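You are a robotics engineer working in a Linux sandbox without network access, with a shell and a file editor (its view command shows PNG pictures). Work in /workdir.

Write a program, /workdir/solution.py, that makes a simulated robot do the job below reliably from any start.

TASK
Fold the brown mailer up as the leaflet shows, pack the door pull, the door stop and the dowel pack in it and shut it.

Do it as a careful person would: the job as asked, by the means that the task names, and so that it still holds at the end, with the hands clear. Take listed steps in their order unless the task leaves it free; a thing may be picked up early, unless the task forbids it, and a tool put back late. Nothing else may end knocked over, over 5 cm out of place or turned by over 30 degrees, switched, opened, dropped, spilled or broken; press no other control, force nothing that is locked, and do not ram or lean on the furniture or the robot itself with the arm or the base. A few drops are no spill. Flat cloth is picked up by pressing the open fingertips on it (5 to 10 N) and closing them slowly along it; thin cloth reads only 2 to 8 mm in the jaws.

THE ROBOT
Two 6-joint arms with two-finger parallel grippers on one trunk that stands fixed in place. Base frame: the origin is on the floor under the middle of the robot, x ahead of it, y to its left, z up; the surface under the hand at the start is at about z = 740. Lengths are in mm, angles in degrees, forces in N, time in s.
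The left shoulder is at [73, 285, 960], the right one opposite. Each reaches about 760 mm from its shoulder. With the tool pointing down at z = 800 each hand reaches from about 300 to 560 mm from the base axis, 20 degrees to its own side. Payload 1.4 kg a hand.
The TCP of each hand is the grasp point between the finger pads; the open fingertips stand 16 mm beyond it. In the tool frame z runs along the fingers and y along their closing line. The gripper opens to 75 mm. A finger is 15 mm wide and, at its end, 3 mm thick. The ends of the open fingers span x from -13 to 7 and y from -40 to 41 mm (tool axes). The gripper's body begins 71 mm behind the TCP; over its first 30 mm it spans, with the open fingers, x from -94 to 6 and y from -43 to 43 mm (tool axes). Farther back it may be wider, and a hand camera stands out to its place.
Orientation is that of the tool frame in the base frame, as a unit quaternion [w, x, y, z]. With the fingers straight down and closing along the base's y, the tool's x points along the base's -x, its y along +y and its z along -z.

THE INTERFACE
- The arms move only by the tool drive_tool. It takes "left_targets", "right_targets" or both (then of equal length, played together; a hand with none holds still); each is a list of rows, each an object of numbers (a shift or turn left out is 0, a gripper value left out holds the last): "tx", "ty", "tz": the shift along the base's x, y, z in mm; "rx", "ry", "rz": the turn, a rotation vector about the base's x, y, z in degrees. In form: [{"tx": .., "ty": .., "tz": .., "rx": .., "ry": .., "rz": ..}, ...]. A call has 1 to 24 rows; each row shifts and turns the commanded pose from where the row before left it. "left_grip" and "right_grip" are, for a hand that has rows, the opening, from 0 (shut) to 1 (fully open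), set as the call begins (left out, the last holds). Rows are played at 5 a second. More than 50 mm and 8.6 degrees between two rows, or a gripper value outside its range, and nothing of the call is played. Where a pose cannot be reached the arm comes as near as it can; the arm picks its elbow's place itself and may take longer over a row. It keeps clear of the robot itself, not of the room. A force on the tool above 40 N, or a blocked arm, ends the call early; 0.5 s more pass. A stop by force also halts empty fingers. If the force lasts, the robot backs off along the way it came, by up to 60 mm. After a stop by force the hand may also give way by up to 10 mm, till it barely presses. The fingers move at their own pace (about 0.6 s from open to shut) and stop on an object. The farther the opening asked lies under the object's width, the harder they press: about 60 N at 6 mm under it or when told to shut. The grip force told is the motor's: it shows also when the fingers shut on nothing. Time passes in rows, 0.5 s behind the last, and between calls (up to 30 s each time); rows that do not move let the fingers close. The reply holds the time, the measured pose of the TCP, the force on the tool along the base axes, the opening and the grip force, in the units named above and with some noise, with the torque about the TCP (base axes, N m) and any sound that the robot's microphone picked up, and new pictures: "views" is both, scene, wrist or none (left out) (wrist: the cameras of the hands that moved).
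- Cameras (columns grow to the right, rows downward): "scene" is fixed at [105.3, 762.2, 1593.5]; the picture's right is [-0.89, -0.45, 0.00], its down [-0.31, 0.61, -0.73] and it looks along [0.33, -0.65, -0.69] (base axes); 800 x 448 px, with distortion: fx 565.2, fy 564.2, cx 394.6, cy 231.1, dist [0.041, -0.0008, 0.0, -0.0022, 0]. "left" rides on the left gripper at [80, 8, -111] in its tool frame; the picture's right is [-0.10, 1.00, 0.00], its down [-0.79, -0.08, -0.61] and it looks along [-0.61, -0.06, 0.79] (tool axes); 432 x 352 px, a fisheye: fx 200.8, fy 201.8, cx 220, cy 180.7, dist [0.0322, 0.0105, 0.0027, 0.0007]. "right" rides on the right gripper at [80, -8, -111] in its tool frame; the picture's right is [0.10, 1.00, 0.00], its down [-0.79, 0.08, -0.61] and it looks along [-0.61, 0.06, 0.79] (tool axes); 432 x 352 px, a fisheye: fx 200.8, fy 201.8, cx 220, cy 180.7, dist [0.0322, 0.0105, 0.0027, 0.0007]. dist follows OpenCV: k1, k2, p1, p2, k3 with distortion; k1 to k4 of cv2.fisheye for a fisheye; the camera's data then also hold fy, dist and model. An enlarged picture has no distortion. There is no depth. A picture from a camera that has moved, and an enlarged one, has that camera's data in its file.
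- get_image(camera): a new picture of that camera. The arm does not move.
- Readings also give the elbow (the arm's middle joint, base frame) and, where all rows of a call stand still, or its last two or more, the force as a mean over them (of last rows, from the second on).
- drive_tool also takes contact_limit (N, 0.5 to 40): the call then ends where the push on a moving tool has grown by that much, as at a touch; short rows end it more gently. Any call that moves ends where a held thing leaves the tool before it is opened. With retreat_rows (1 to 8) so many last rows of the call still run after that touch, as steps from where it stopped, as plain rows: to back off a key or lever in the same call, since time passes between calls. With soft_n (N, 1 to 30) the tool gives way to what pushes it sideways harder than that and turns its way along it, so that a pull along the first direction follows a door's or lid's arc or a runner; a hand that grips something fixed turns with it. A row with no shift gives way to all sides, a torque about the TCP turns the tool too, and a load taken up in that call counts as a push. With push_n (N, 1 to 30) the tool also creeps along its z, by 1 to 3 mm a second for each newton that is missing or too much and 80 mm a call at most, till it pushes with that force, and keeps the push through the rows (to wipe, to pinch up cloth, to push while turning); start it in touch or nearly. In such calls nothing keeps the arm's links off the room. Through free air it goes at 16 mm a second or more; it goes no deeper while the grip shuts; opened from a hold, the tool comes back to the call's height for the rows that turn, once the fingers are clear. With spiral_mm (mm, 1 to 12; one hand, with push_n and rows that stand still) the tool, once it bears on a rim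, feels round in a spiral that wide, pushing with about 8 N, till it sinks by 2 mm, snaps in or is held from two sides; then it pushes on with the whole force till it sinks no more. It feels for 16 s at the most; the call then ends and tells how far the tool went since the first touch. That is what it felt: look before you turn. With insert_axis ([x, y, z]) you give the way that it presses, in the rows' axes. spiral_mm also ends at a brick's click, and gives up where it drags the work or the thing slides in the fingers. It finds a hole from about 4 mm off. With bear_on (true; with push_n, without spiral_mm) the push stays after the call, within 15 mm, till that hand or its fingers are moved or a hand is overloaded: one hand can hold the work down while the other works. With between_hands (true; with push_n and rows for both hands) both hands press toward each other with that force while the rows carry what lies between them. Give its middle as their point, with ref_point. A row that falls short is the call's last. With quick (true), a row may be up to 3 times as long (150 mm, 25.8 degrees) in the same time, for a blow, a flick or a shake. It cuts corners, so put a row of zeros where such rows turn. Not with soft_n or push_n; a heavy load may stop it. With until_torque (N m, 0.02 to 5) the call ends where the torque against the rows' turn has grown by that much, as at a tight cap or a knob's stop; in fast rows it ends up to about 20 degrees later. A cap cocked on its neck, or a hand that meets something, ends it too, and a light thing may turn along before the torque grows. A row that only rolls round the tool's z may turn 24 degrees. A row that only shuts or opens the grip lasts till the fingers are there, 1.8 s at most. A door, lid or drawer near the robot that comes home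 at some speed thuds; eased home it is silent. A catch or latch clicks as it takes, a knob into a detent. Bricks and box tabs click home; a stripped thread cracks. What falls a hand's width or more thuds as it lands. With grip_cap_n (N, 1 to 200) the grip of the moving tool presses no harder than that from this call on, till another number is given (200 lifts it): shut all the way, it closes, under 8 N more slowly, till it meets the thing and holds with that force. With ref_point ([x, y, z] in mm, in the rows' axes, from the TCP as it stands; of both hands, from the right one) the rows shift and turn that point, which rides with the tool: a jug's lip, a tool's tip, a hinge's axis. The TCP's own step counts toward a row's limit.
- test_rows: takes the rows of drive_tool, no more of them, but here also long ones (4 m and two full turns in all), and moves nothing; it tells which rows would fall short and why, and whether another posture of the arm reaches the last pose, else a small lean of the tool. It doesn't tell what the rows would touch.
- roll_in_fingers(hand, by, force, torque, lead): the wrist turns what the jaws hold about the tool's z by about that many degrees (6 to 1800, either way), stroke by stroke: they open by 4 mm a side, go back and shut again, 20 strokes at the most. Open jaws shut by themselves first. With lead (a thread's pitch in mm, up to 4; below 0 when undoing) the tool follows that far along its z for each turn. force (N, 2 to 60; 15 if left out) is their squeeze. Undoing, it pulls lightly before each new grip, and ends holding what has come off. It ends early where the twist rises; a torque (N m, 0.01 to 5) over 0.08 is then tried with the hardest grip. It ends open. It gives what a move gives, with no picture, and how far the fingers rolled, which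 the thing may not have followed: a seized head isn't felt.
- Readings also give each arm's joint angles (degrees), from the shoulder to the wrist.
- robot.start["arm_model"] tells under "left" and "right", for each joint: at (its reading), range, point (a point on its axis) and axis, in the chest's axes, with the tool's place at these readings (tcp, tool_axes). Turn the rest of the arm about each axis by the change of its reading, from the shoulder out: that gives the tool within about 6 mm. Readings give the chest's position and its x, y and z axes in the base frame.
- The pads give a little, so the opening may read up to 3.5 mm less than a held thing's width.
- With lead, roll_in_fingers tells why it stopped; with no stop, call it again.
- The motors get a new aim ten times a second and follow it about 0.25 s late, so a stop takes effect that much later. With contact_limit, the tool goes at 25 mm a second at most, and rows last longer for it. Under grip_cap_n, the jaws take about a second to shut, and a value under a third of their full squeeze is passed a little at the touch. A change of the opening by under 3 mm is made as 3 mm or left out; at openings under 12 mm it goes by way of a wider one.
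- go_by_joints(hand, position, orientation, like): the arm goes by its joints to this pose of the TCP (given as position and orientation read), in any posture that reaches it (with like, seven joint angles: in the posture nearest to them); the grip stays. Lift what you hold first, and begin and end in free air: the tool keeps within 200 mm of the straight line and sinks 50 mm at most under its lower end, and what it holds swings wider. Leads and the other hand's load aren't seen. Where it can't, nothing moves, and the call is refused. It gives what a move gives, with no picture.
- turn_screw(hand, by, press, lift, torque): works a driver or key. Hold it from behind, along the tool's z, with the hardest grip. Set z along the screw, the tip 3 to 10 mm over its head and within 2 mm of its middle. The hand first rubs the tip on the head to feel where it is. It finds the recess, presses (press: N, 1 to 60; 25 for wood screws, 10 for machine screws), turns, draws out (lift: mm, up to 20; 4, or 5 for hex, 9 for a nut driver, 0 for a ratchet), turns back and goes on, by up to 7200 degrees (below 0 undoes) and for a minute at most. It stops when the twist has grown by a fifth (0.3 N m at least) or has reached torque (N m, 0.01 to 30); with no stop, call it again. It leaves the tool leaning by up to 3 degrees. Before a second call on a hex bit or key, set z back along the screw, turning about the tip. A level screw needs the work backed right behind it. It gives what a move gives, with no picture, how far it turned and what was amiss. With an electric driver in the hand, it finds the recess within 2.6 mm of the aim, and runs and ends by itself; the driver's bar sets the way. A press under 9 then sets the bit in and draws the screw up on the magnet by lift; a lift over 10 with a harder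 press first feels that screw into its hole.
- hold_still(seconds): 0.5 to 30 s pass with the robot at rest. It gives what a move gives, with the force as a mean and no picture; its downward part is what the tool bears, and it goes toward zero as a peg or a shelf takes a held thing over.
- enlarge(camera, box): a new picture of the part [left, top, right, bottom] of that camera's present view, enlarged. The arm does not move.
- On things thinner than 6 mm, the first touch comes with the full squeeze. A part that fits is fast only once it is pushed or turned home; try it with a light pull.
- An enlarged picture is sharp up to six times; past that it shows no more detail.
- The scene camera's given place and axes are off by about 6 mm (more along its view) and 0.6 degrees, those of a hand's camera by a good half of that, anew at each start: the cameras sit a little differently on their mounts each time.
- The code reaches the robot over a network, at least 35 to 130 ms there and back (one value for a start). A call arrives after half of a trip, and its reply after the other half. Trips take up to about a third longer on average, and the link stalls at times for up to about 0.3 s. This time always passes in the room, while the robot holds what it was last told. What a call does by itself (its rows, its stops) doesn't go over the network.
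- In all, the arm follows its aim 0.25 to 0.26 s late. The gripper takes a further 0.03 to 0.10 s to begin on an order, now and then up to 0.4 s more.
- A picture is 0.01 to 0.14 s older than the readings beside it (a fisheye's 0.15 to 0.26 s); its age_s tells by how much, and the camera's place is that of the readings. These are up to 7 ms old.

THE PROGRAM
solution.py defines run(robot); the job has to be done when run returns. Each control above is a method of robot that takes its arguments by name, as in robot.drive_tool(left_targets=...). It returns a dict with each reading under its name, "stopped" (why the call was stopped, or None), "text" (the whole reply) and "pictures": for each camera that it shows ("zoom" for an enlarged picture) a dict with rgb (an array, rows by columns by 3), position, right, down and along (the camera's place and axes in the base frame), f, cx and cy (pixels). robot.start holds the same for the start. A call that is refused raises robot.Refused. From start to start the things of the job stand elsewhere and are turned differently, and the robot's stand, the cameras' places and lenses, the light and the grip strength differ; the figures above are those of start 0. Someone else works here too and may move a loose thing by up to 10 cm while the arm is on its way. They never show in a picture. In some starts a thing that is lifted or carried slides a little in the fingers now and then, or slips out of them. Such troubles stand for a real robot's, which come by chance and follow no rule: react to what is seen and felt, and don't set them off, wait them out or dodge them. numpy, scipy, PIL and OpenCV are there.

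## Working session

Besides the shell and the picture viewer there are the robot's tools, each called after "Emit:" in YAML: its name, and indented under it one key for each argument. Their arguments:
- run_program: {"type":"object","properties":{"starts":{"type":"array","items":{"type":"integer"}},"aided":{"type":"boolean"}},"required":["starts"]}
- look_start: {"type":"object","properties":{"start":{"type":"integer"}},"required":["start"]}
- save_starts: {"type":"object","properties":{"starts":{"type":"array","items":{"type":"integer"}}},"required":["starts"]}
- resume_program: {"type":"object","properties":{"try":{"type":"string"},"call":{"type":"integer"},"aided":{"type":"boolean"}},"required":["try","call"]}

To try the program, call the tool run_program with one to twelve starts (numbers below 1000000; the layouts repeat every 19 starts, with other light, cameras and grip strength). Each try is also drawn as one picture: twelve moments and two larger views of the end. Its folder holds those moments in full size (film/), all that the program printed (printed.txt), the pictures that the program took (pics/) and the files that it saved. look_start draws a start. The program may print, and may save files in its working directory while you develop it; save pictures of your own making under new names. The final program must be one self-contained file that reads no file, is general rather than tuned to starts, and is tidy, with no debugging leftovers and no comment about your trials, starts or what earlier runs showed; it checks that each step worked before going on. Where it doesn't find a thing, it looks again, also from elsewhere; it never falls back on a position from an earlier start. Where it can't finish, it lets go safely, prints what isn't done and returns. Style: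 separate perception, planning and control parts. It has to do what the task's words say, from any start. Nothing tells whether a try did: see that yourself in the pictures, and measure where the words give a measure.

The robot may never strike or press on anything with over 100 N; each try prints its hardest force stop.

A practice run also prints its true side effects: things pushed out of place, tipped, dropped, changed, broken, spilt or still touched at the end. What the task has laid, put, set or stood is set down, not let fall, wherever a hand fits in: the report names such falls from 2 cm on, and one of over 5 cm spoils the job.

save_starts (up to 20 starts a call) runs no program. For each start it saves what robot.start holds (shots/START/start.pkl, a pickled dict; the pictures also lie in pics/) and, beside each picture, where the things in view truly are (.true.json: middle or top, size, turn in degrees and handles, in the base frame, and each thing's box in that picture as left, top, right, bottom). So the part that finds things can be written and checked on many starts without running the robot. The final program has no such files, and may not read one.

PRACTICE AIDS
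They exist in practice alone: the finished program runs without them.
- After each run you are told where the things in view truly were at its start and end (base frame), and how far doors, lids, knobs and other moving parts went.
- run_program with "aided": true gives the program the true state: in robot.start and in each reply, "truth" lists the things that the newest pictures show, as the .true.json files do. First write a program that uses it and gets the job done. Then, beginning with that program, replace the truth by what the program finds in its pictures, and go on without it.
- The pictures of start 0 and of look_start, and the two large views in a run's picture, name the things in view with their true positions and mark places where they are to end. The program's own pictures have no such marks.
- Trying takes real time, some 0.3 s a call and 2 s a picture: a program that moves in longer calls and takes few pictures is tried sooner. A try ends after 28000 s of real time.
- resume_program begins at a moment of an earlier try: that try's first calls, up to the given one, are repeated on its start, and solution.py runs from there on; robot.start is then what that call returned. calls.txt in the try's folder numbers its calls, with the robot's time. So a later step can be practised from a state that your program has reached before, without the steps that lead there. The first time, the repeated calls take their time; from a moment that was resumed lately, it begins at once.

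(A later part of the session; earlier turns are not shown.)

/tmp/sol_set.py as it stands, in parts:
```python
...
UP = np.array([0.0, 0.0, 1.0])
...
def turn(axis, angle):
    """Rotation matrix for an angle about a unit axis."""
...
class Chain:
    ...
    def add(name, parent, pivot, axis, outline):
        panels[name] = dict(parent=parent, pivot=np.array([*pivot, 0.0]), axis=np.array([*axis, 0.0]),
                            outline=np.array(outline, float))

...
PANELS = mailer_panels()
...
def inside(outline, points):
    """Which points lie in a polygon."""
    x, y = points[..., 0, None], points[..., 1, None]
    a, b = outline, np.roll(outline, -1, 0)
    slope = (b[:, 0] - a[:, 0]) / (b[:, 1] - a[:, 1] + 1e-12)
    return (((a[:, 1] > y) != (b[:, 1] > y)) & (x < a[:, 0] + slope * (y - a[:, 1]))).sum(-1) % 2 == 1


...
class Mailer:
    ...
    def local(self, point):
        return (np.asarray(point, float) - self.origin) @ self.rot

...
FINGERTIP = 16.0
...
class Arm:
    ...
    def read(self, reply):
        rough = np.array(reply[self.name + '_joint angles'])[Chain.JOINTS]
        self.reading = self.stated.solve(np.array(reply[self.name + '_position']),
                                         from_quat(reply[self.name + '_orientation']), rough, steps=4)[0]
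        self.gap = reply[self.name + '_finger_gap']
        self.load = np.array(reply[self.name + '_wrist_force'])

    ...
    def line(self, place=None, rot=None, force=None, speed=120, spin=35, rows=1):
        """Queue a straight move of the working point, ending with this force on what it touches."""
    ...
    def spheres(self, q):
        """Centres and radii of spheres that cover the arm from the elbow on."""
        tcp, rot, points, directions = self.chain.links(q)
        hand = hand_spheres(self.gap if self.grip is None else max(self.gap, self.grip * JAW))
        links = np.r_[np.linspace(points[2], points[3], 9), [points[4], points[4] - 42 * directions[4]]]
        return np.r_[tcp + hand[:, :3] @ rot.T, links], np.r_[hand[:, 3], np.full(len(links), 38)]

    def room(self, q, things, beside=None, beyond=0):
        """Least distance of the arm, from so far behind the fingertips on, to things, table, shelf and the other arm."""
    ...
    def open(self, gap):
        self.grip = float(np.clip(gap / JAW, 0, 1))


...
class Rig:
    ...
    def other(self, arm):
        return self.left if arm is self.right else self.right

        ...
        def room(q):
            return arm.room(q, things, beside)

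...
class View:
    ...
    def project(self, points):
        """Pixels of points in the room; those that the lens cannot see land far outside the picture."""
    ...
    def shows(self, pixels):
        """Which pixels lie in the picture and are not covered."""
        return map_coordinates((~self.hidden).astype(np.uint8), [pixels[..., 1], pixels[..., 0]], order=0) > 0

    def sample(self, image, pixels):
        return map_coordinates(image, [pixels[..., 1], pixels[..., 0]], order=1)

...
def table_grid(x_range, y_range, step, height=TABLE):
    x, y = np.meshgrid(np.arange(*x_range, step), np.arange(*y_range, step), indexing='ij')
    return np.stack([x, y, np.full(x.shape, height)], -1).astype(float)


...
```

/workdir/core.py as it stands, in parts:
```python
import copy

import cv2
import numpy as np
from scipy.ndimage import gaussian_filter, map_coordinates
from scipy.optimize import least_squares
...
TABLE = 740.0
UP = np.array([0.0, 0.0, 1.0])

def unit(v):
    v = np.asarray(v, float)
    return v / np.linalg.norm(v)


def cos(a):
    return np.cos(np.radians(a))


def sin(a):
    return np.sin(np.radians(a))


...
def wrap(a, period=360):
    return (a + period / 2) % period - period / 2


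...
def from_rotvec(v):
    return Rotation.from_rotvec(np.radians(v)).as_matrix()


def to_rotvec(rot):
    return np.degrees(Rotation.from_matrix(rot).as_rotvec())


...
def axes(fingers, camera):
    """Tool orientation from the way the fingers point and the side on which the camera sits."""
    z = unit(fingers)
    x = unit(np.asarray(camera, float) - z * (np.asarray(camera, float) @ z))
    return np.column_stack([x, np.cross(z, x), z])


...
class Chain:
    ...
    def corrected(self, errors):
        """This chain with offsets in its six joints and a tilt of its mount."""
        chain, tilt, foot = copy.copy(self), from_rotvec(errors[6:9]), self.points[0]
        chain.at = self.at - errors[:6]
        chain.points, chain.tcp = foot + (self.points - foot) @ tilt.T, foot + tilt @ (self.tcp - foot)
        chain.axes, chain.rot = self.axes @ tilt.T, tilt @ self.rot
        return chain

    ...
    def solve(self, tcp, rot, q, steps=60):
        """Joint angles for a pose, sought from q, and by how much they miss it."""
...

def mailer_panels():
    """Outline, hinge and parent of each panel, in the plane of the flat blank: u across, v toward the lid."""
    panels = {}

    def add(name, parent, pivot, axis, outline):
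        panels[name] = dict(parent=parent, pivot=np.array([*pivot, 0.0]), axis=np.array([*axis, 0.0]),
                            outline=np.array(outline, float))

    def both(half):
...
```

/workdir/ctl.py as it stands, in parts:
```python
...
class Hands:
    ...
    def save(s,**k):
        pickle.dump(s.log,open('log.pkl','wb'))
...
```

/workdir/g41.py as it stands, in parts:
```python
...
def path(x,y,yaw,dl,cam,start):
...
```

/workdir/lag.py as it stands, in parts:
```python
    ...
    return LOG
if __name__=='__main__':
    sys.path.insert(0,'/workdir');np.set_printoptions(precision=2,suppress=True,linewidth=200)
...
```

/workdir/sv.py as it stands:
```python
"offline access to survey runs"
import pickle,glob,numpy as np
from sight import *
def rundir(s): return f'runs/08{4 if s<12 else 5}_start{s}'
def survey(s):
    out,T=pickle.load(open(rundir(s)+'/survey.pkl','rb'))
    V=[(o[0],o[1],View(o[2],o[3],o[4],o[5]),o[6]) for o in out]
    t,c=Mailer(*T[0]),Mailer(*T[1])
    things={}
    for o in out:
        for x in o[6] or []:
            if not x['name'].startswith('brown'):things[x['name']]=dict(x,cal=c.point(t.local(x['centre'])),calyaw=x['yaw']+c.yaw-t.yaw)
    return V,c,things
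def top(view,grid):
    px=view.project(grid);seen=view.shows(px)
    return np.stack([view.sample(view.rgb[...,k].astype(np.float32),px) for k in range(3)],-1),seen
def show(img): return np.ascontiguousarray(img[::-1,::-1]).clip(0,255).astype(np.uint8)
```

```bash
cd /workdir && cat > /tmp/t.py <<'E'
import pickle,sys,numpy as np
from PIL import Image
S=pickle.load(open('/workdir/tmp/set_083.pkl','rb'))
ims=[S[i]['view'][0]['rgb'] for i in (2,4,12,16,17,21,26,41,47,49,68,71)]
m=np.vstack([np.hstack(ims[i:i+4]) for i in range(0,len(ims),4)])
Image.fromarray(m).resize((1400,m.shape[0]*1400//m.shape[1])).save('/workdir/tmp/m.png')
E
python3 /tmp/t.py
```

```text
(no output)
```

View /workdir/tmp/m.png

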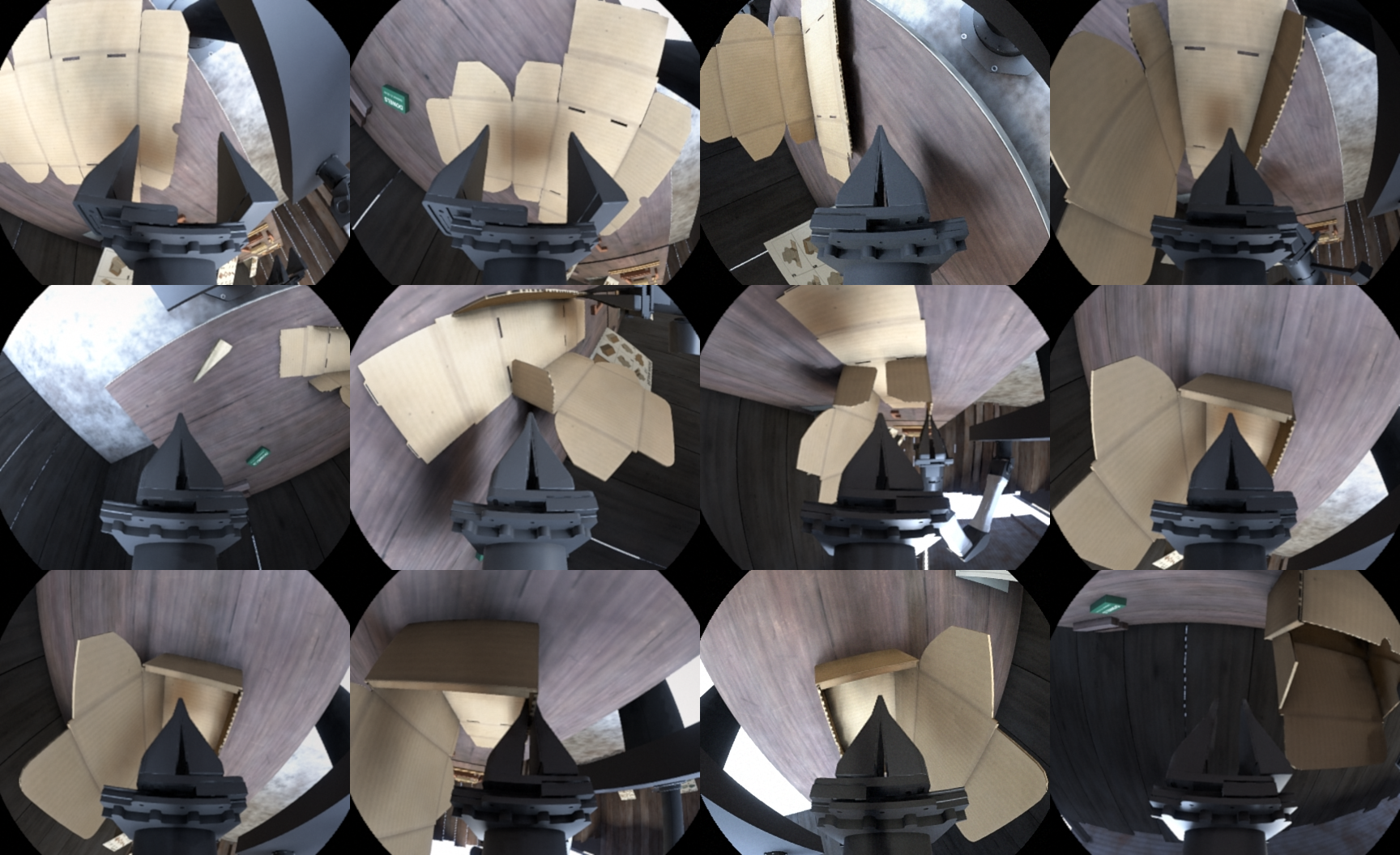

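```bash
mkdir -p /workdir/f && cd /workdir && python3 - <<'E'
import json,glob
S={}
for s in range(19):
    for f in glob.glob(f'shots/{s}/**/*.true.json',recursive=True):
        T=json.load(open(f));T=T if isinstance(T,list) else T.get('things',T)
        for t in T:
            if t['name'] in('door pull','door stop','dowel pack'):S.setdefault(t['name'],set()).add(str(t['size']))
print(S)
from sv import *
from PIL import Image
ims=[]
for s in (0,4,7,10,12,18):
    V,b,T=survey(s)
    for tag,arm,v,_ in V:
        if tag=='survey':continue
        c=v.project(T[tag]['cal']).astype(int);im=cv2.getRectSubPix(v.rgb,(150,130),tuple(map(float,c)));ims.append(cv2.resize(im,None,fx=1.55,fy=1.55,interpolation=cv2.INTER_CUBIC))
Image.fromarray(np.vstack([np.hstack(ims[i:i+6]) for i in range(0,18,6)])).save('tmp/m.png')
E
```

```text
{'door pull': {'[130.0, 34.0, 16.0]'}, 'door stop': {'[110.0, 30.0, 17.0]'}, 'dowel pack': {'[80.0, 45.0, 16.0]'}}
```

View /workdir/tmp/m.png

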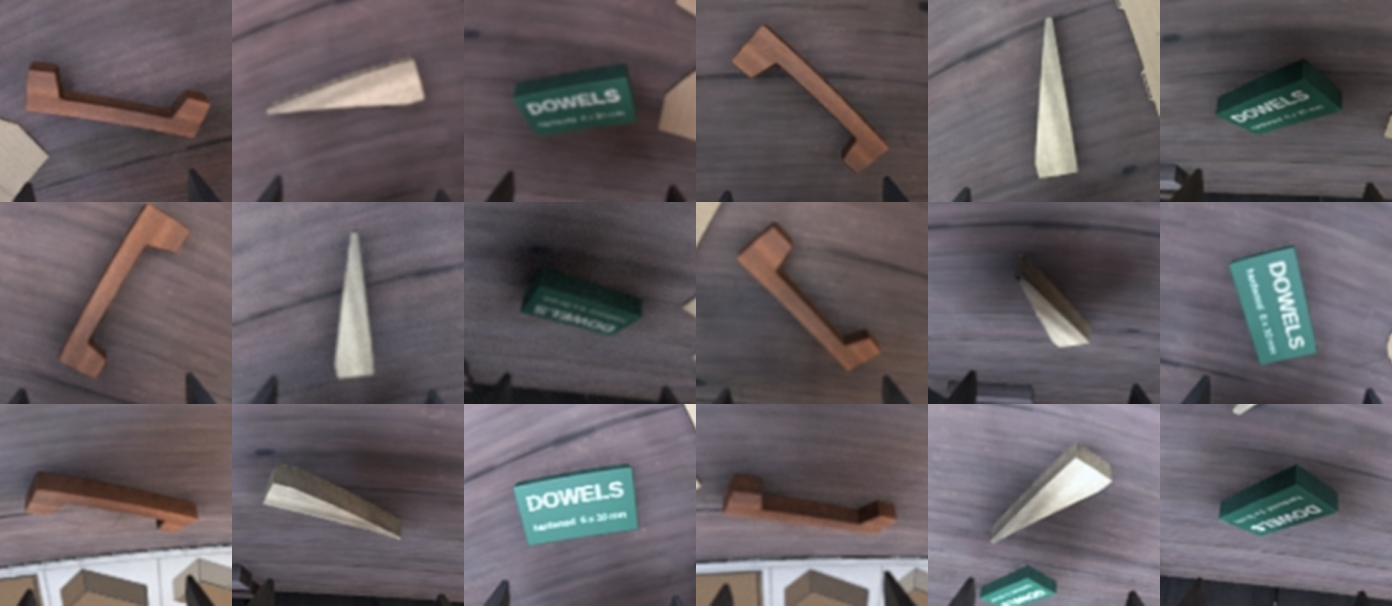

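```bash
cd /workdir && cat > /tmp/t.py <<'E'
import sys;sys.path.insert(0,'/workdir')
from sv import *
from PIL import Image
def chroma(rgb):
    r,g,b=np.log(gaussian_filter(rgb.astype(np.float32),(.8,.8,0))+12).transpose(2,0,1);return np.stack([r-g,g-b,g],-1)
img=np.full((700,1400,3),255,np.uint8)
cols={'door pull':(255,100,0),'door stop':(200,200,0),'dowel pack':(0,160,0),'card':(120,80,20),'table':(200,0,200),'floor':(0,0,255),'leaflet':(0,0,0)}
rng=np.random.default_rng(0)
for s in range(19):
    V,b,T=survey(s)
    for tag,arm,v,_ in V:
        C=chroma(v.rgb);g=table_grid((340,540),(-480,480),10);px=v.project(g);seen=v.shows(px)
        loc=b.local(g)[...,:2];card=np.any([inside(p['outline'],loc) for p in PANELS.values()],0)
        get=lambda px:np.stack([v.sample(C[...,k],px) for k in range(3)],-1)
        if (seen&~card).sum()<100:continue
        ref=np.median(get(px)[seen&~card],0)
        P={'card':g[card],'table':np.r_[table_grid((340,540),(-530,-500),10).reshape(-1,3),table_grid((600,800),(-130,-100),10).reshape(-1,3)],'floor':table_grid((330,420),(-900,-800),10).reshape(-1,3)}
        for n,o in(('door pull',(0,10,8)),('door stop',(-25,-5,8)),('dowel pack',(0,19,8))):
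            P[n]=T[n]['cal']+(np.array(o)+np.c_[rng.uniform(-15,15,6),np.zeros((6,2))])@turn(UP,T[n]['calyaw']).T
        L=T['leaflet'];P['leaflet']=L['cal']*[1,1,0]+np.c_[rng.uniform(-200,200,8),np.full(8,-93),np.full(8,748)]@turn(UP,L['calyaw']).T
        for n,p in P.items():
            p=p[rng.permutation(len(p))[:8]];px=v.project(p);c=get(px)[v.shows(px)]-ref
            for x in c:
                cv2.circle(img,(int(400+x[0]*450),int(450-x[1]*600)),1,cols[n],-1);cv2.circle(img,(int(1050+x[2]*200),int(450-x[1]*600)),1,cols[n],-1)
for k in range(-8,8):cv2.line(img,(400+45*k,447),(400+45*k,453),(0,0,0));cv2.line(img,(397,450-60*k),(403,450-60*k),(0,0,0))
Image.fromarray(img).save('tmp/m.png')
E
python3 /tmp/t.py
```

```text
(no output)
```

View /workdir/tmp/m.png

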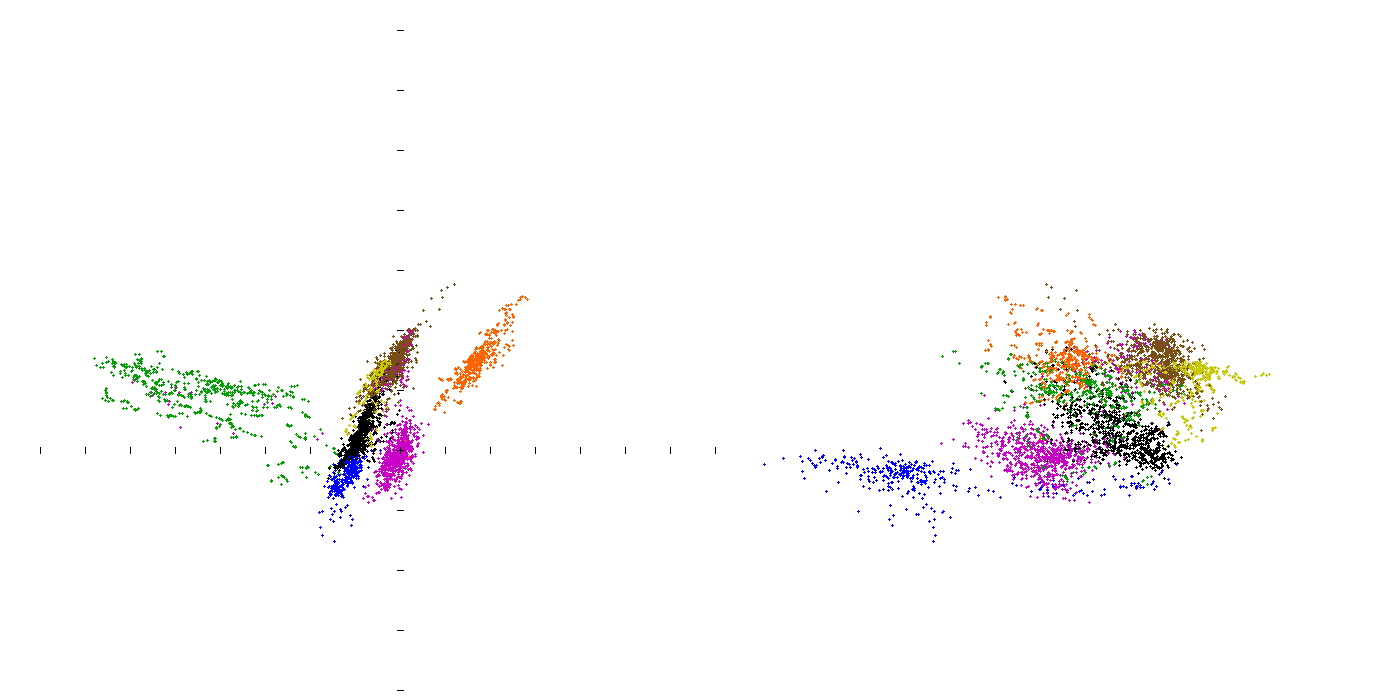

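```bash
cd /workdir && python3 - <<'E'
s=open('core.py').read()
head,rest=s.split('def mailer_panels():')
head=head.replace("from scipy.ndimage import gaussian_filter, map_coordinates","from scipy.ndimage import binary_fill_holes, distance_transform_edt, gaussian_filter, label, map_coordinates")
head=head.replace("import copy\n","import copy\nimport heapq\nfrom functools import cached_property\nfrom itertools import product\n")
head=head.replace("UP = np.array([0.0, 0.0, 1.0])","U, V, UP = np.eye(3)")
open('f/geometry.py','w').write(head.rstrip()+'\n')
E
cat > f/models.py <<'E'
from geometry import *


def mailer_panels():
    """Outline, hinge and parent of each panel, in the plane of the flat blank: u across, v toward the lid."""
    panels = {}

    def add(name, parent, pivot, axis, outline):
        panels[name] = dict(parent=parent, pivot=np.array([*pivot, 0.0]), axis=np.array([*axis, 0.0]),
                            outline=np.array(outline, float))

    def both(half):
        return half + [(-u, v) for u, v in half[::-1]]

    add('base', None, (0, 64), (-1, 0), both([(108.3, -64), (108.3, 64)]))
    add('front', 'base', (0, -64), (-1, 0),
        both([(0.1, -126), (6, -127.5), (10, -132), (11, -136.5), (105.3, -136.5), (105.3, -64)]))
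    add('back', 'base', (0, 64), (1, 0), both([(105.3, 64), (105.3, 137)]))
    add('lid', 'back', (0, 137), (1, 0), both([(97.3, 137), (97.3, 261.4)]))
    add('tuck', 'lid', (0, 261.4), (1, 0),
        both([(93, 261.4), (93, 306), (91.3, 314.4), (86.6, 321.6), (79.4, 326.3), (71, 328)]))
    flaps = [
        ('front ear', 'front', 105,
         [(105, -135), (140, -132.5), (165, -119.3), (165, -71), (161, -67.3), (105, -67.3)]),
        ('back ear', 'back', 105, [(105, 67.3), (161, 67.3), (165, 71), (165, 119.3), (140, 132.5), (105, 135)]),
        ('outer', 'base', 108.3, [(108.3, -65.2), (181.3, -65.2), (181.3, 65.2), (108.3, 65.2)]),
        ('top', 'outer', 181.3, [(181.3, -61.3), (188.1, -61.2), (188.1, 61.2), (181.3, 61.3)]),
        ('inner', 'top', 188.1, [(188.1, -61.2), (259.7, -58.2), (259.7, 58.2), (188.1, 61.2)]),
        ('wing', 'lid', 97.1, [(97.1, 139), (107, 140), (118, 144), (129, 151), (141, 162), (152, 175.5),
                               (162, 191), (162, 231), (97.1, 254)])]
    for side, s in (('right', 1), ('left', -1)):
        for name, parent, u, outline in flaps:
            parent = parent if parent in panels else f'{side} {parent}'
            add(f'{side} {name}', parent, (s * u, 0), (0, -s), [(s * a, b) for a, b in outline][::s])
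    return panels


def inside(outline, points):
    """Which points lie in a polygon."""
    x, y = points[..., 0, None], points[..., 1, None]
    a, b = outline, np.roll(outline, -1, 0)
    lean = (b[:, 0] - a[:, 0]) / (b[:, 1] - a[:, 1] + 1e-12)
    return (((a[:, 1] > y) != (b[:, 1] > y)) & (x < a[:, 0] + lean * (y - a[:, 1]))).sum(-1) % 2 == 1


def fill(outline, step):
    """Points that cover a polygon and its rim."""
    low, high = outline.min(0), outline.max(0)
    grid = np.stack(np.meshgrid(*[np.arange(a + step / 2, b, step) for a, b in zip(low, high)]), -1).reshape(-1, 2)
    rim = [np.linspace(a, b, 1 + int(np.linalg.norm(b - a) / step), endpoint=False)
           for a, b in zip(outline, np.roll(outline, -1, 0))]
    points = np.vstack([grid[inside(outline, grid)], *rim])
    return np.c_[points, np.zeros(len(points))]


def rim_samples():
    """Points along the rim of every panel: the panel's number, the point and the way out of the panel."""
    samples = []
    for number, panel in enumerate(PANELS.values()):
        for a, b in zip(panel['outline'], np.roll(panel['outline'], -1, 0)):
            count = round(np.linalg.norm(b - a) / 6.5)
            samples += [(number, [*(a + (i + 0.5) / count * (b - a)), 0], unit([b[1] - a[1], a[0] - b[0], 0]))
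                        for i in range(count)]
    return [np.array(column) for column in zip(*samples)]


def panel_raster():
    """The number of the panel at each square millimetre of the blank, or -1."""
    raster = np.full((2 * RASTER, 2 * RASTER), -1, np.int8)
    for number, panel in enumerate(PANELS.values()):
        cv2.fillPoly(raster, [np.round(panel['outline'][:, ::-1] + RASTER).astype(np.int32)], number)
    return raster


def panel_at(points):
    i, j = np.moveaxis(np.clip(np.round(points[..., :2]) + RASTER, 0, 2 * RASTER - 1).astype(int), -1, 0)
    return PANEL_RASTER[i, j]


CARD = 3.0
RASTER = 340
PANELS = mailer_panels()
PANEL_RASTER = panel_raster()
SURFACES = [fill(panel['outline'], 9) for panel in PANELS.values()]
RIM_PANEL, RIM_POINT, RIM_OUT = rim_samples()
BLANK_RIM = (panel_at(RIM_POINT + 2 * RIM_OUT) < 0) & (panel_at(RIM_POINT + 5 * RIM_OUT) < 0)


class Placed:
    """Something that lies level, at a place and a yaw."""

    def __init__(self, x, y, yaw, floor=TABLE):
        self.x, self.y, self.yaw = x, y, yaw
        self.rot = turn(UP, yaw)
        self.origin = np.array([x, y, floor])

    def point(self, local):
        return self.origin + np.asarray(local, float) @ self.rot.T

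    def local(self, point):
        return (np.asarray(point, float) - self.origin) @ self.rot


class Mailer(Placed):
    """Where the mailer lies and how far each crease is folded; the base's own angle tips it up at the front."""

    def __init__(self, x, y, yaw, folds=None):
        super().__init__(x, y, yaw)
        self.folds = {**dict.fromkeys(PANELS, 0.0), **(folds or {})}

    def folded(self, folds):
        return Mailer(self.x, self.y, self.yaw, {**self.folds, **folds})

    def at(self, x, y, yaw):
        return Mailer(x, y, yaw, self.folds)

    def toward(self, goal, part):
        """The state that lies part of the way from this one to another."""
        folds = {name: angle + part * (goal.folds[name] - angle) for name, angle in self.folds.items()}
        x, y, _ = self.origin + part * (goal.origin - self.origin)
        return Mailer(x, y, self.yaw + part * wrap(goal.yaw - self.yaw), folds)

    def apart(self, other):
        """How far the rim of the base lies from that of another."""
        return np.linalg.norm(self.origin - other.origin) + 2 * abs(wrap(self.yaw - other.yaw))

    @cached_property
    def frames(self):
        """Rotation and shift that take each panel's mid-plane from the flat blank into the room."""
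        frames = {}
        for name, panel in PANELS.items():
            rot, shift = frames.get(panel['parent'], (self.rot, self.origin + UP * CARD / 2))
            fold = turn(panel['axis'], self.folds[name])
            frames[name] = rot @ fold, shift + rot @ (panel['pivot'] - fold @ panel['pivot'])
        return frames

    @cached_property
    def stacked(self):
        return [np.array(column) for column in zip(*self.frames.values())]

    def on(self, name, u, v, off=0.0):
        """Place of a point of the flat blank that rides with a panel, off its outer face, and the panel's axes."""
        rot, shift = self.frames[name]
        return rot @ [u, v, -off] + shift, rot

    def carried(self, numbers, points):
        """Places of points of the flat blank that ride with the panels of these numbers."""
        rots, shifts = self.stacked
        return np.einsum('nij,nj->ni', rots[numbers], points) + shifts[numbers]

    def cloud(self):
        return np.vstack([surface @ rot.T + shift for surface, (rot, shift) in zip(SURFACES, self.frames.values())])

    def cast(self, eye, points):
        """Distance from an eye to the first panel on its way to each point, or infinity, and that panel's number."""
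        rots, shifts = self.stacked
        rays = (points - eye) / np.linalg.norm(points - eye, axis=1)[:, None]
        start, ways = np.einsum('pi,pij->pj', eye - shifts, rots)[:, None], rays @ rots
        distance = -start[..., 2] / (ways[..., 2] + 1e-9)
        hit = (panel_at(start + distance[..., None] * ways) == np.arange(len(rots))[:, None]) & (distance > 0)
        distance = np.where(hit, distance, np.inf)
        return distance.min(0), distance.argmin(0)


WARES = {
    'door pull': dict(profile=[(-65, 17), (-65, -17), (-45, -17), (-39, 4), (39, 4), (45, -17), (65, -17), (65, 17)],
                      thickness=16, grip=(0, 10.5), width=13, twist=0, squeeze=35, lies=(0, 1, 3)),
    'door stop': dict(profile=[(-55, 15), (-55, -15), (55, -15), (55, -12)],
                      thickness=17, grip=(-16, -4.8), width=21, twist=-7, squeeze=25, lies=(0, 1, 2)),
    'dowel pack': dict(profile=[(-40, 22.5), (-40, -22.5), (40, -22.5), (40, 22.5)],
                       thickness=16, grip=(0, 0), width=45, twist=0, squeeze=7, lies=(0, 1))}


class Ware(Placed):
    """A thing to be packed: a prism, rolled about its length by so many quarter turns."""

    def __init__(self, name, x, y, yaw, lie=0, floor=TABLE):
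        super().__init__(x, y, yaw, floor)
        kind, roll = WARES[name], turn(U, 90 * lie)
        self.name, self.lie, self.squeeze = name, lie, kind['squeeze']
        ends = np.array([[(u, v, s * kind['thickness'] / 2) for u, v in kind['profile']] for s in (-1, 1)]) @ roll.T
        self.corners = ends - UP * ends[..., 2].min()
        self.height = self.corners[..., 2].max()
        self.grip = roll @ [*kind['grip'], 0] * [1, 1, 0]
        self.width = kind['thickness'] if lie % 2 else kind['width']
        self.twist = kind['twist'] * cos(90 * lie)

    def at(self, x, y, yaw, floor=TABLE):
        return Ware(self.name, x, y, yaw, self.lie, floor)

    def faces(self):
        near, far = self.point(self.corners)
        return [near, far, *np.stack([near, np.roll(near, -1, 0), np.roll(far, -1, 0), far], 1)]

    def cloud(self):
        low, high = self.corners.min((0, 1)), self.corners.max((0, 1))
        footprint = np.array([low[:2], (high[0], low[1]), high[:2], (low[0], high[1])])
        return self.point(fill(footprint, 10) + UP * self.height)
E
cat > f/perception.py <<'E'
from models import *


class View:
    """A picture with the camera that took it; table is the table's colour as this camera sees it."""

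    def __init__(self, picture, place, rot, hidden, table):
        self.picture, self.place, self.rot, self.hidden, self.table = picture, place, rot, hidden, table

    def posed(self, place, rot):
        view = copy.copy(self)
        view.place, view.rot = place, rot
        return view

    def moved(self, change):
        """The same picture as seen by a camera shifted and turned a little."""
        return self.posed(self.place + change[:3], from_rotvec(change[3:]) @ self.rot)

    def project(self, points):
        """Pixels of points in the room; those that the fisheye cannot see land far outside the picture."""
        lens = self.picture
        x, y, z = np.moveaxis((points - self.place) @ self.rot, -1, 0)
        r = np.hypot(x, y) + 1e-9
        angle = np.arctan2(r, z)
        gain = angle * np.polyval([*lens['dist'][::-1], 1], angle ** 2) / r
        pixels = np.stack([lens['cx'] + lens['f'] * x * gain, lens['cy'] + lens['fy'] * y * gain], -1)
        return np.where(angle[..., None] < 1.4, pixels, -1000.0)

    def shows(self, pixels):
        """Which pixels lie in the picture and are not covered by the robot."""
        return map_coordinates((~self.hidden).view(np.uint8), [pixels[..., 1], pixels[..., 0]], order=0) > 0

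    def sample(self, image, pixels):
        return map_coordinates(image, [pixels[..., 1], pixels[..., 0]], order=1)

    def across(self, points, along, outward):
        """Pixels of points on edges, and the normals of those edges in the picture."""
        pixels = self.project(points)
        tangent = self.project(points + along) - pixels
        normal = tangent[:, ::-1] * [1, -1] / (np.linalg.norm(tangent, axis=1)[:, None] + 1e-9)
        return pixels, normal * np.sign(((self.project(points + outward) - pixels) * normal).sum(1))[:, None]

    @cached_property
    def logs(self):
        return np.log(gaussian_filter(self.picture['rgb'].astype(np.float32), (0.8, 0.8, 0)) + 12)

    @cached_property
    def yellowness(self):
        """High on card and pale wood, about zero on the table, the floor and the robot, in light and in shade."""
        return (self.logs - self.table) @ np.float32([-0.3, 1.3, -1])

    @cached_property
    def redness(self):
        """About zero on the table, above that on red wood, below it on everything grey, yellow or green."""
        return (self.logs - self.table) @ np.float32([1, -1.45, 0.45])

    @cached_property
    def brightness(self):
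        return np.ascontiguousarray(self.logs[..., 1])


def gripper_solids(gap):
    """Point sets in the tool frame whose hulls hold the fingers and the gripper's body."""
    profile = [(0, -6, 2.5), (20, -20, 6), (40, -38, 13), (55, -58, 18), (68, -90, 22), (74, -94, 24)]
    solids = [[(x, s * y, FINGERTIP - h) for h, back, thick in (lower, upper)
               for x in np.linspace(back, 6.5, 5) for y in (gap / 2, gap / 2 + thick)]
              for s in (1, -1) for lower, upper in zip(profile, profile[1:])]
    wide = max(48, gap / 2 + 24)
    for half, ends in ((wide, (-57, -74)), (45, (-60, -100))):
        solids.append([(x, y, z) for x in (-94, -40, 6.5) for y in np.linspace(-half, half, 7) for z in ends])
    solids.append([(-44 + 32 * cos(a), 32 * sin(a), z) for a in range(0, 360, 30) for z in (-100, -150, -200)])
    return [np.array(solid, float) for solid in solids]


class HandCamera:
    """The camera on one hand, with what has been learnt about its mount and its colours."""

    def __init__(self, arm, start):
        self.arm = arm
        place, rot = self.stated(start['pictures'][arm.name])
        tcp, tool = arm.stated.pose(arm.reading)
        self.nominal = (place - tcp) @ tool, tool.T @ rot
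        self.mount = np.zeros(6)
        self.table = np.zeros(3, np.float32)

    @staticmethod
    def stated(picture):
        return np.array(picture['position'], float), np.column_stack([picture[k] for k in ('right', 'down', 'along')])

    def pose(self, tcp, rot, mount):
        return tcp + rot @ (self.nominal[0] + mount[:3]), rot @ from_rotvec(mount[3:]) @ self.nominal[1]

    def view(self, picture, other):
        """The picture with the camera's true place; the joint readings follow from the place that it states."""
        arm = self.arm
        place, rot = self.stated(picture)
        rot = rot @ self.nominal[1].T
        arm.reading = arm.stated.solve(place - rot @ self.nominal[0], rot, arm.reading, steps=6)[0]
        tcp, rot = arm.chain.pose(arm.q)
        view = View(picture, *self.pose(tcp, rot, self.mount), None, self.table)
        hidden = np.zeros(picture['rgb'].shape[:2], np.uint8)
        for solid in gripper_solids(arm.gap):
            pixels = view.project(tcp + solid @ rot.T)
            cv2.fillConvexPoly(hidden, cv2.convexHull(pixels[pixels[:, 0] > -999].astype(np.int32)), 1)
        centres, radii = other.spheres(other.q)
        sizes = picture['f'] * radii / np.linalg.norm(centres - view.place, axis=1)
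        for pixel, size in zip(view.project(centres).astype(int).tolist(), sizes):
            cv2.circle(hidden, pixel, int(1.15 * size), 1, -1)
        rows, columns = np.indices(hidden.shape)
        hidden[np.hypot(columns - picture['cx'], rows - picture['cy']) > 1.12 * picture['f']] = 1
        view.hidden = cv2.dilate(hidden, np.ones((11, 11), np.uint8)) > 0
        return view

    def learn_table(self, views, blank):
        """Take the table's colour from just outside the rim of the flat blank."""
        ring, colours = blank.point((RIM_POINT + 25 * RIM_OUT)[BLANK_RIM]), []
        for view in views:
            pixels = view.project(ring[panel_at(blank.local(ring)) < 0])
            columns, rows = pixels[view.shows(pixels)].astype(int).T
            colours.append(view.logs[rows, columns] - view.logs[rows, columns, 1:2])
        self.table = np.median(np.vstack(colours), 0)


def table_grid(x_range, y_range, step, height=TABLE):
    x, y = np.meshgrid(np.arange(*x_range, step), np.arange(*y_range, step), indexing='ij')
    return np.stack([x, y, np.full(x.shape, height)], -1).astype(float)


def peaks(curves):
    """Place, to a fraction of a step, and height of the top of each row."""
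    rows, top = np.arange(len(curves)), curves[:, 1:-1].argmax(1) + 1
    a, b, c = curves[rows, top - 1], curves[rows, top], curves[rows, top + 1]
    return top + np.clip(0.5 * (a - c) / np.minimum(a - 2 * b + c, -1e-6), -1, 1), b


def robust_step(misfit, spread, offset=0.0, weight=1.0, least=0.4):
    """One Gauss-Newton step that gives little weight to outliers.

    Spread is how far each unknown may stray from its first guess, offset how far it has already."""
    residual = misfit(np.zeros(len(spread)))
    jac = np.stack([(misfit(0.01 * e) - residual) / 0.01 for e in np.eye(len(spread))], 1)
    scale = max(least, 1.5 * np.median(np.abs(residual)))
    weight = weight / (1 + (residual / scale) ** 2) ** 2 / scale ** 2
    normal = jac.T @ (weight[:, None] * jac) + np.diag(1 / spread ** 2)
    return -np.linalg.solve(normal, jac.T @ (weight * residual) + offset / spread ** 2), residual


def search_blank(view, near=None):
    """Rough pose of the flat blank: the best match of its outline to the card colour on the table."""
    step, half = 8, 46
    grid = table_grid((200 - half * step, 620 + half * step), (-350 - half * step, 350 + half * step), step)
    pixels = view.project(grid)
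    seen, colour = view.shows(pixels), view.sample(view.yellowness, pixels)
    low, high = np.percentile(colour[seen], [40, 96])
    card = (np.clip(2 * (colour - (low + high) / 2) / (high - low + 1e-3), -0.7, 0.7) * seen).astype(np.float32)
    best = None
    for yaw in range(-180, 180, 5) if near is None else near.yaw + np.arange(-16, 17, 4):
        shape = np.zeros((2 * half + 1, 2 * half + 1), np.uint8)
        for panel in PANELS.values():
            corners = panel['outline'] @ turn(UP, yaw)[:2, :2].T / step + half
            cv2.fillPoly(shape, [np.round(corners[:, ::-1]).astype(np.int32)], 1)
        template = 1.5 * shape - 0.5 * cv2.dilate(shape, np.ones((9, 9), np.uint8))
        score = cv2.matchTemplate(card, template.astype(np.float32), cv2.TM_CCORR)
        if near is not None:
            score[np.linalg.norm(grid[half:-half, half:-half] - near.origin, axis=-1) > 130] = -1e9
        i, j = np.unravel_index(score.argmax(), score.shape)
        if best is None or score[i, j] > best[0]:
            best = score[i, j], Mailer(*grid[i + half, j + half, :2], yaw)
    return best[1]


def register(view, blank):
    """Correct a view's camera pose by the rim of the flat blank; also gives how many rim points fit."""
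    image = gaussian_filter(view.picture['rgb'].astype(np.float32) @ np.float32([0.3, 0.9, -0.6]), 0.7)
    points, outward = blank.point(RIM_POINT[BLANK_RIM] + CARD * UP), RIM_OUT[BLANK_RIM] @ blank.rot.T
    for reach in (22, 14, 8, 5, 3, 3):
        pixels, normal = view.across(points, np.cross(UP, outward), outward)
        offsets = np.arange(-reach - 1.5, reach + 1.6, 0.5)
        line = pixels[:, None] + offsets[:, None] * normal[:, None]
        profile, seen = view.sample(image, line), view.shows(line)
        found, strength = peaks((profile[:, :-2] - profile[:, 2:]) * seen[:, :-2] * seen[:, 2:])
        good = (strength > 4) & view.shows(pixels)
        if good.sum() < 40:
            return view, 0
        target = pixels + (offsets[1] + 0.5 * found)[:, None] * normal

        def misfit(change):
            return ((view.moved(change).project(points[good]) - target[good]) * normal[good]).sum(1)

        for _ in range(4):
            change, residual = robust_step(misfit, np.array([20, 20, 20, 6, 6, 6.0]))
            view = view.moved(change)
    return view, int((np.abs(residual) < 0.8).sum())


def sight_blank(view, blank):
    """The view with its camera placed where it must be if the flat blank lies at this pose."""
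    rough = search_blank(view, blank)
    return register(view.posed(blank.point(rough.local(view.place)), blank.rot @ rough.rot.T @ view.rot), blank)


def fit_arms(sightings, blank):
    """Fit the joint offsets and camera mounts to views registered on the blank; gives the blank's pose and the misfit.

    A sighting is (hand camera, joint readings, registered view)."""
    cameras = list(dict.fromkeys(camera for camera, _, _ in sightings))
    prior = np.r_[0.01, 0.01, 0.01, np.tile(np.r_[[0.25] * 6, [1.4] * 3, [0.25] * 3, [1.4] * 3], len(cameras))]

    def unpack(x):
        return Mailer(blank.x + x[0], blank.y + x[1], blank.yaw + x[2]), dict(zip(cameras, x[3:].reshape(-1, 15)))

    def misfit(x):
        moved, unknowns = unpack(x)
        chains = {camera: camera.arm.stated.corrected(unknowns[camera]) for camera in cameras}
        errors = []
        for camera, q, view in sightings:
            place, rot = camera.pose(*chains[camera].pose(q), unknowns[camera][9:])
            errors += [moved.local(place) - blank.local(view.place),
                       4 * to_rotvec(moved.rot.T @ rot @ view.rot.T @ blank.rot)]
        return np.r_[np.concatenate(errors), prior * x]

    rough = least_squares(misfit, np.zeros(len(prior)), max_nfev=5)
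    fit = least_squares(misfit, rough.x, loss='soft_l1', f_scale=2.5, max_nfev=8)
    moved, unknowns = unpack(fit.x)
    for camera in cameras:
        camera.arm.chain, camera.mount = camera.arm.stated.corrected(unknowns[camera]), unknowns[camera][9:]
    return moved, np.sqrt(np.mean(fit.fun[:6 * len(sightings)] ** 2))


class Edges:
    """The edges of a mailer that a view should show: against the background, or against a panel lit otherwise."""

    def __init__(self, box, view):
        rots = box.stacked[0][RIM_PANEL]
        points, outward = box.carried(RIM_PANEL, RIM_POINT), np.einsum('nij,nj->ni', rots, RIM_OUT)
        face, rays = rots[:, :, 2], points - view.place
        distance, along = np.linalg.norm(rays, axis=1), np.cross(face, outward)
        side = np.cross(along, rays) / distance[:, None]
        keep = np.linalg.norm(side, axis=1) > 0.25
        side *= (np.sign((side * outward).sum(1)) / (np.linalg.norm(side, axis=1) + 1e-9))[:, None]
        pixels, normal = view.across(points, along, side)
        keep &= view.shows(pixels)
        before = box.cast(view.place, points[keep] - 1.5 * side[keep])[0]
        behind, neighbour = box.cast(view.place, points[keep] + 4 * side[keep])
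        alike = (box.stacked[0][neighbour, :, 2] * face[keep]).sum(1) > cos(28)
        free = np.isinf(behind)
        plain = (before > distance[keep] - 9) & (behind > distance[keep] - 14) & (free | ~alike)
        chosen = np.flatnonzero(keep)[plain]
        thick = np.sign((side * face).sum(1))[chosen] * CARD / 2
        self.view, self.free, self.panel, self.normal = view, free[plain], RIM_PANEL[chosen], normal[chosen]
        self.points = RIM_POINT[chosen] + np.outer(thick, UP)

    def pixels(self, box):
        return self.view.project(box.carried(self.panel, self.points))

    def response(self, box, offsets, half):
        """How much like its edge the picture looks at these offsets from each point, in steps of twice half."""
        view = self.view
        line = self.pixels(box)[:, None] + offsets[:, None] * self.normal[:, None]
        inner, outer = line - half * self.normal[:, None], line + half * self.normal[:, None]
        colour = view.sample(view.yellowness, inner) - view.sample(view.yellowness, outer)
        shade = np.abs(view.sample(view.brightness, inner) - view.sample(view.brightness, outer))
        against = np.maximum(colour, 0) / 0.08 * (1 + np.minimum(shade, 0.3))
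        return np.where(self.free[:, None], against, shade / 0.2) * view.shows(inner) * view.shows(outer)

    def search(self, box, reach):
        """The offset in pixels to the nearest clear edge from each point, and how clear that edge is."""
        offsets = np.arange(-reach, reach + 0.1, 0.5)
        response = np.sqrt(self.response(box, offsets, 1.25))
        found, strength = peaks(response * np.exp(-0.5 * (offsets / (1.3 * reach)) ** 2))
        return offsets[0] + 0.5 * found, np.clip(2.5 * strength - 1.25, 0, 1)

    def support(self, box, half=2.0):
        """Edges that are there, less those that are missing."""
        response = np.minimum(self.response(box, np.array([-half / 2, half / 2]), half).max(1), 1)
        return np.where(self.free, 1.7 * response - 0.7, 0.8 * response - 0.2).sum()


def support(box, views, half=2.0):
    return sum(Edges(box, view).support(box, half) for view in views)


def varied(box, names, change):
    return Mailer(box.x + change[0], box.y + change[1], box.yaw + change[2],
                  {**box.folds, **{name: box.folds[name] + angle for name, angle in zip(names, change[3:])}})


def refine_mailer(guess, box, views, doubts, shift, reaches):
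    """Draw the edges of a mailer onto those in the views, keeping near to a guess where they tell nothing."""
    names = list(doubts)
    spread = np.array([shift, shift, shift / 3, *doubts.values()]) / 4
    offset = np.r_[(box.origin - guess.origin)[:2], box.yaw - guess.yaw, [box.folds[n] - guess.folds[n] for n in names]]
    for reach in reaches:
        edges = [Edges(box, view) for view in views]
        found = [e.search(box, reach) for e in edges]
        targets = [e.pixels(box) + f[0][:, None] * e.normal for e, f in zip(edges, found)]
        weight = np.concatenate([f[1] * np.where(e.free, 1, 0.35) for e, f in zip(edges, found)])
        if weight.sum() < 12:
            break

        def misfit(change):
            moved = varied(box, names, change)
            return np.concatenate([((e.pixels(moved) - t) * e.normal).sum(1) for e, t in zip(edges, targets)])

        for _ in range(2):
            change = robust_step(misfit, spread, offset, weight, least=0.4 + reach / 4)[0]
            box, offset = varied(box, names, change), offset + change
    return box


def fit_mailer(guess, views, doubts, shift=12):
    """The mailer as the views show it, and how well; doubts tell how far each fold may be from the guess."""
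    box = refine_mailer(guess, guess, views, doubts, shift, (16, 10, 6))
    for name, doubt in doubts.items():
        if doubt >= 10:
            changes = np.arange(-doubt, doubt + 0.1, 2.5)
            tries = [box, *(box.folded({name: guess.folds[name] + change}) for change in changes)]
            box = max(tries, key=lambda b: support(b, views, 2.5) - 3 * abs(b.folds[name] - guess.folds[name]) / doubt)
    box = refine_mailer(guess, box, views, doubts, shift, (6, 4, 3))
    edges = [Edges(box, view) for view in views]
    fitting = np.concatenate([(e.response(box, np.array([-1.0, 0, 1]), 1.5).max(1) > 0.6)[e.free] for e in edges])
    return box, fitting.sum() / max(len(fitting), 25)


def search_mailer(guess, views, reach=130):
    """Rough pose of a mailer that has been moved: where its shape covers most card and its surroundings least."""
    rng = np.random.default_rng(0)
    rims = [Edges(guess, view) for view in views]
    body = guess.local(rng.permutation(guess.cloud())[:160])
    ring = guess.local(rng.permutation(np.vstack([
        guess.carried(RIM_PANEL, RIM_POINT + 18 * RIM_OUT)]))[:400])
    shifts = table_grid((-reach, reach + 1), (-reach, reach + 1), 10, 0).reshape(-1, 1, 3)
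    best = None
    for spin in range(-32, 33, 4):
        box, score = guess.at(guess.x, guess.y, guess.yaw + spin), 0
        for view in views:
            card = np.clip((view.yellowness - 0.07) / 0.04, -1, 1) * ~view.hidden
            around = box.point(ring)[np.isinf(box.cast(view.place, box.point(ring))[0])]
            for points, sign in ((box.point(body), 1), (around, -1)):
                score = score + sign * view.sample(card, view.project(points + shifts)).sum(1) / max(len(points), 1)
        if best is None or score.max() > best[0]:
            best = score.max(), box.at(*(box.origin + shifts[score.argmax(), 0])[:2], box.yaw)
    return best[1]
E
sed -i 's/^U, V, UP = np.eye(3)/FINGERTIP = 16.0\nJAW = 75.0\nU, V, UP = np.eye(3)/' f/geometry.py
cat > tfit.py <<'E'
import sys,pickle,time;sys.path.insert(0,'/workdir/f')
from perception import *
from PIL import Image
np.set_printoptions(precision=1,suppress=True,linewidth=200)
def draw(v,box,scale=1):
    im=cv2.resize(v.picture['rgb'],None,fx=scale,fy=scale);im=(255*(im/255.)**.7).astype(np.uint8);im[cv2.resize(v.hidden.view(np.uint8),None,fx=scale,fy=scale)>0]//=2;e=Edges(box,v)
    for p,f in zip(e.pixels(box),e.free):cv2.circle(im,tuple(int(x) for x in (p+.5)*scale*4-2),3*scale,(255,0,0) if f else(0,80,255),-1,cv2.LINE_AA,2)
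    return im
def sheet(ims,cols,out='/workdir/tmp/m.png'):
    ims=list(ims)
    while len(ims)%cols:ims.append(ims[0]*0)
    m=np.vstack([np.hstack(ims[i:i+cols]) for i in range(0,len(ims),cols)]);im=Image.fromarray(m)
    (im.resize((1400,m.shape[0]*1400//m.shape[1]),Image.LANCZOS) if m.shape[1]>1400 else im).save(out)
if __name__=='__main__':
    S=pickle.load(open('tmp/set_083.pkl','rb'));rng=np.random.default_rng(int(sys.argv[1]));ims=[]
    for i in (2,3,4,5,12,15,16,21,22,26,28,41,47,48,49,53,58,68):
        e=S[i];v=View(*e['view'],np.float32([.1,0,.03]));T=Mailer(*e['box'])
        if e['tilt']>10:T=T.folded({'base':e['tilt']})
        names=[n for n in e['known'] if n in PANELS and 'top' not in n and (abs(T.folds[n])>3 or n in('lid','front','back'))];d={n:20 for n in PANELS if n in names}
        if e['tilt']>10:d={'base':20,**d}
        g=varied(T,list(d),np.r_[rng.uniform(-10,10,2),rng.uniform(-3,3),rng.uniform(-12,12,len(d))])
        t=time.time();b,q=fit_mailer(g,[v],d);t=time.time()-t
        print(i,f'{t:.1f}s q={q:.2f}',T.local(b.origin)[:2],round(b.yaw-T.yaw,1),' '.join(f'{n}:{b.folds[n]-T.folds[n]:.0f}' for n in d).replace('right ','R').replace('left ','L').replace(' ear','e'));ims.append(draw(v,b))
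    sheet(ims,5)
E
python3 tfit.py 0
```

```text
2 0.1s q=0.98 [1.4 8.2] -1.0 front:-1 back:3
3 0.2s q=0.68 [-0.5  4.5] 0.8 front:1 back:-2 lid:4 Rbacke:-17
4 0.2s q=0.92 [ 2.  -4.2] 0.6 base:2 front:4 back:3 lid:-2
5 0.1s q=0.89 [3.1 0.9] -0.0 front:4 back:-0 lid:-1
12 0.2s q=0.90 [-1.6 -2.9] 0.0 front:-2 back:1 lid:1 Rbacke:-2
15 0.2s q=0.93 [ 0.1 -3.8] -0.2 front:-2 back:-3 lid:7 Rbacke:2 Lbacke:-0
16 0.2s q=0.77 [ 3.8 -0.6] 0.1 front:-5 back:-1 lid:3 Rbacke:-0
21 0.2s q=0.63 [ 7.4 -5.2] 1.0 front:-2 back:3 Rbacke:8 Lbacke:-11
22 0.2s q=0.82 [ 1.7 -4.1] 0.0 front:-4 back:2 Rbacke:-6 Lbacke:-0
26 0.2s q=0.90 [ 4.7 -5.9] 0.5 front:2 back:0 Rfronte:-7 Rbacke:5 Lbacke:-3
28 0.3s q=0.76 [ 2.7 -3.5] 0.1 front:-0 back:3 lid:-1 Rfronte:3 Rbacke:-0 Lbacke:0
41 0.3s q=0.85 [-1.   0.8] 0.6 front:1 back:-2 lid:-1 Rfronte:-6 Rbacke:-5 Router:-0 Rinner:6
47 0.3s q=0.73 [-0.3 -6.9] 1.1 front:7 back:-6 lid:5 Rfronte:12 Rbacke:7 Router:-1 Rinner:6
48 0.2s q=0.82 [-1.3  1.7] 0.6 front:-0 back:-0 lid:-1 Rbacke:-5 Router:-1 Rinner:6
49 0.3s q=0.94 [-0.8  1.2] -0.0 front:0 back:-5 lid:7 Rbacke:-9 Router:1 Rinner:6
53 0.3s q=0.91 [-3.9 -6.3] -0.8 front:3 Rfronte:-3 Rbacke:-1 Router:7 Rinner:1 Lbacke:-1
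58 0.3s q=0.94 [-4.8 -7.5] -1.2 front:-0 back:0 lid:0 Router:-1 Rinner:7 Lfronte:3 Lbacke:-2
68 0.3s q=0.96 [-2.9 -4. ] -0.7 front:4 back:-2 lid:1 Lfronte:-3 Lbacke:-5 Louter:0 Linner:-2
```

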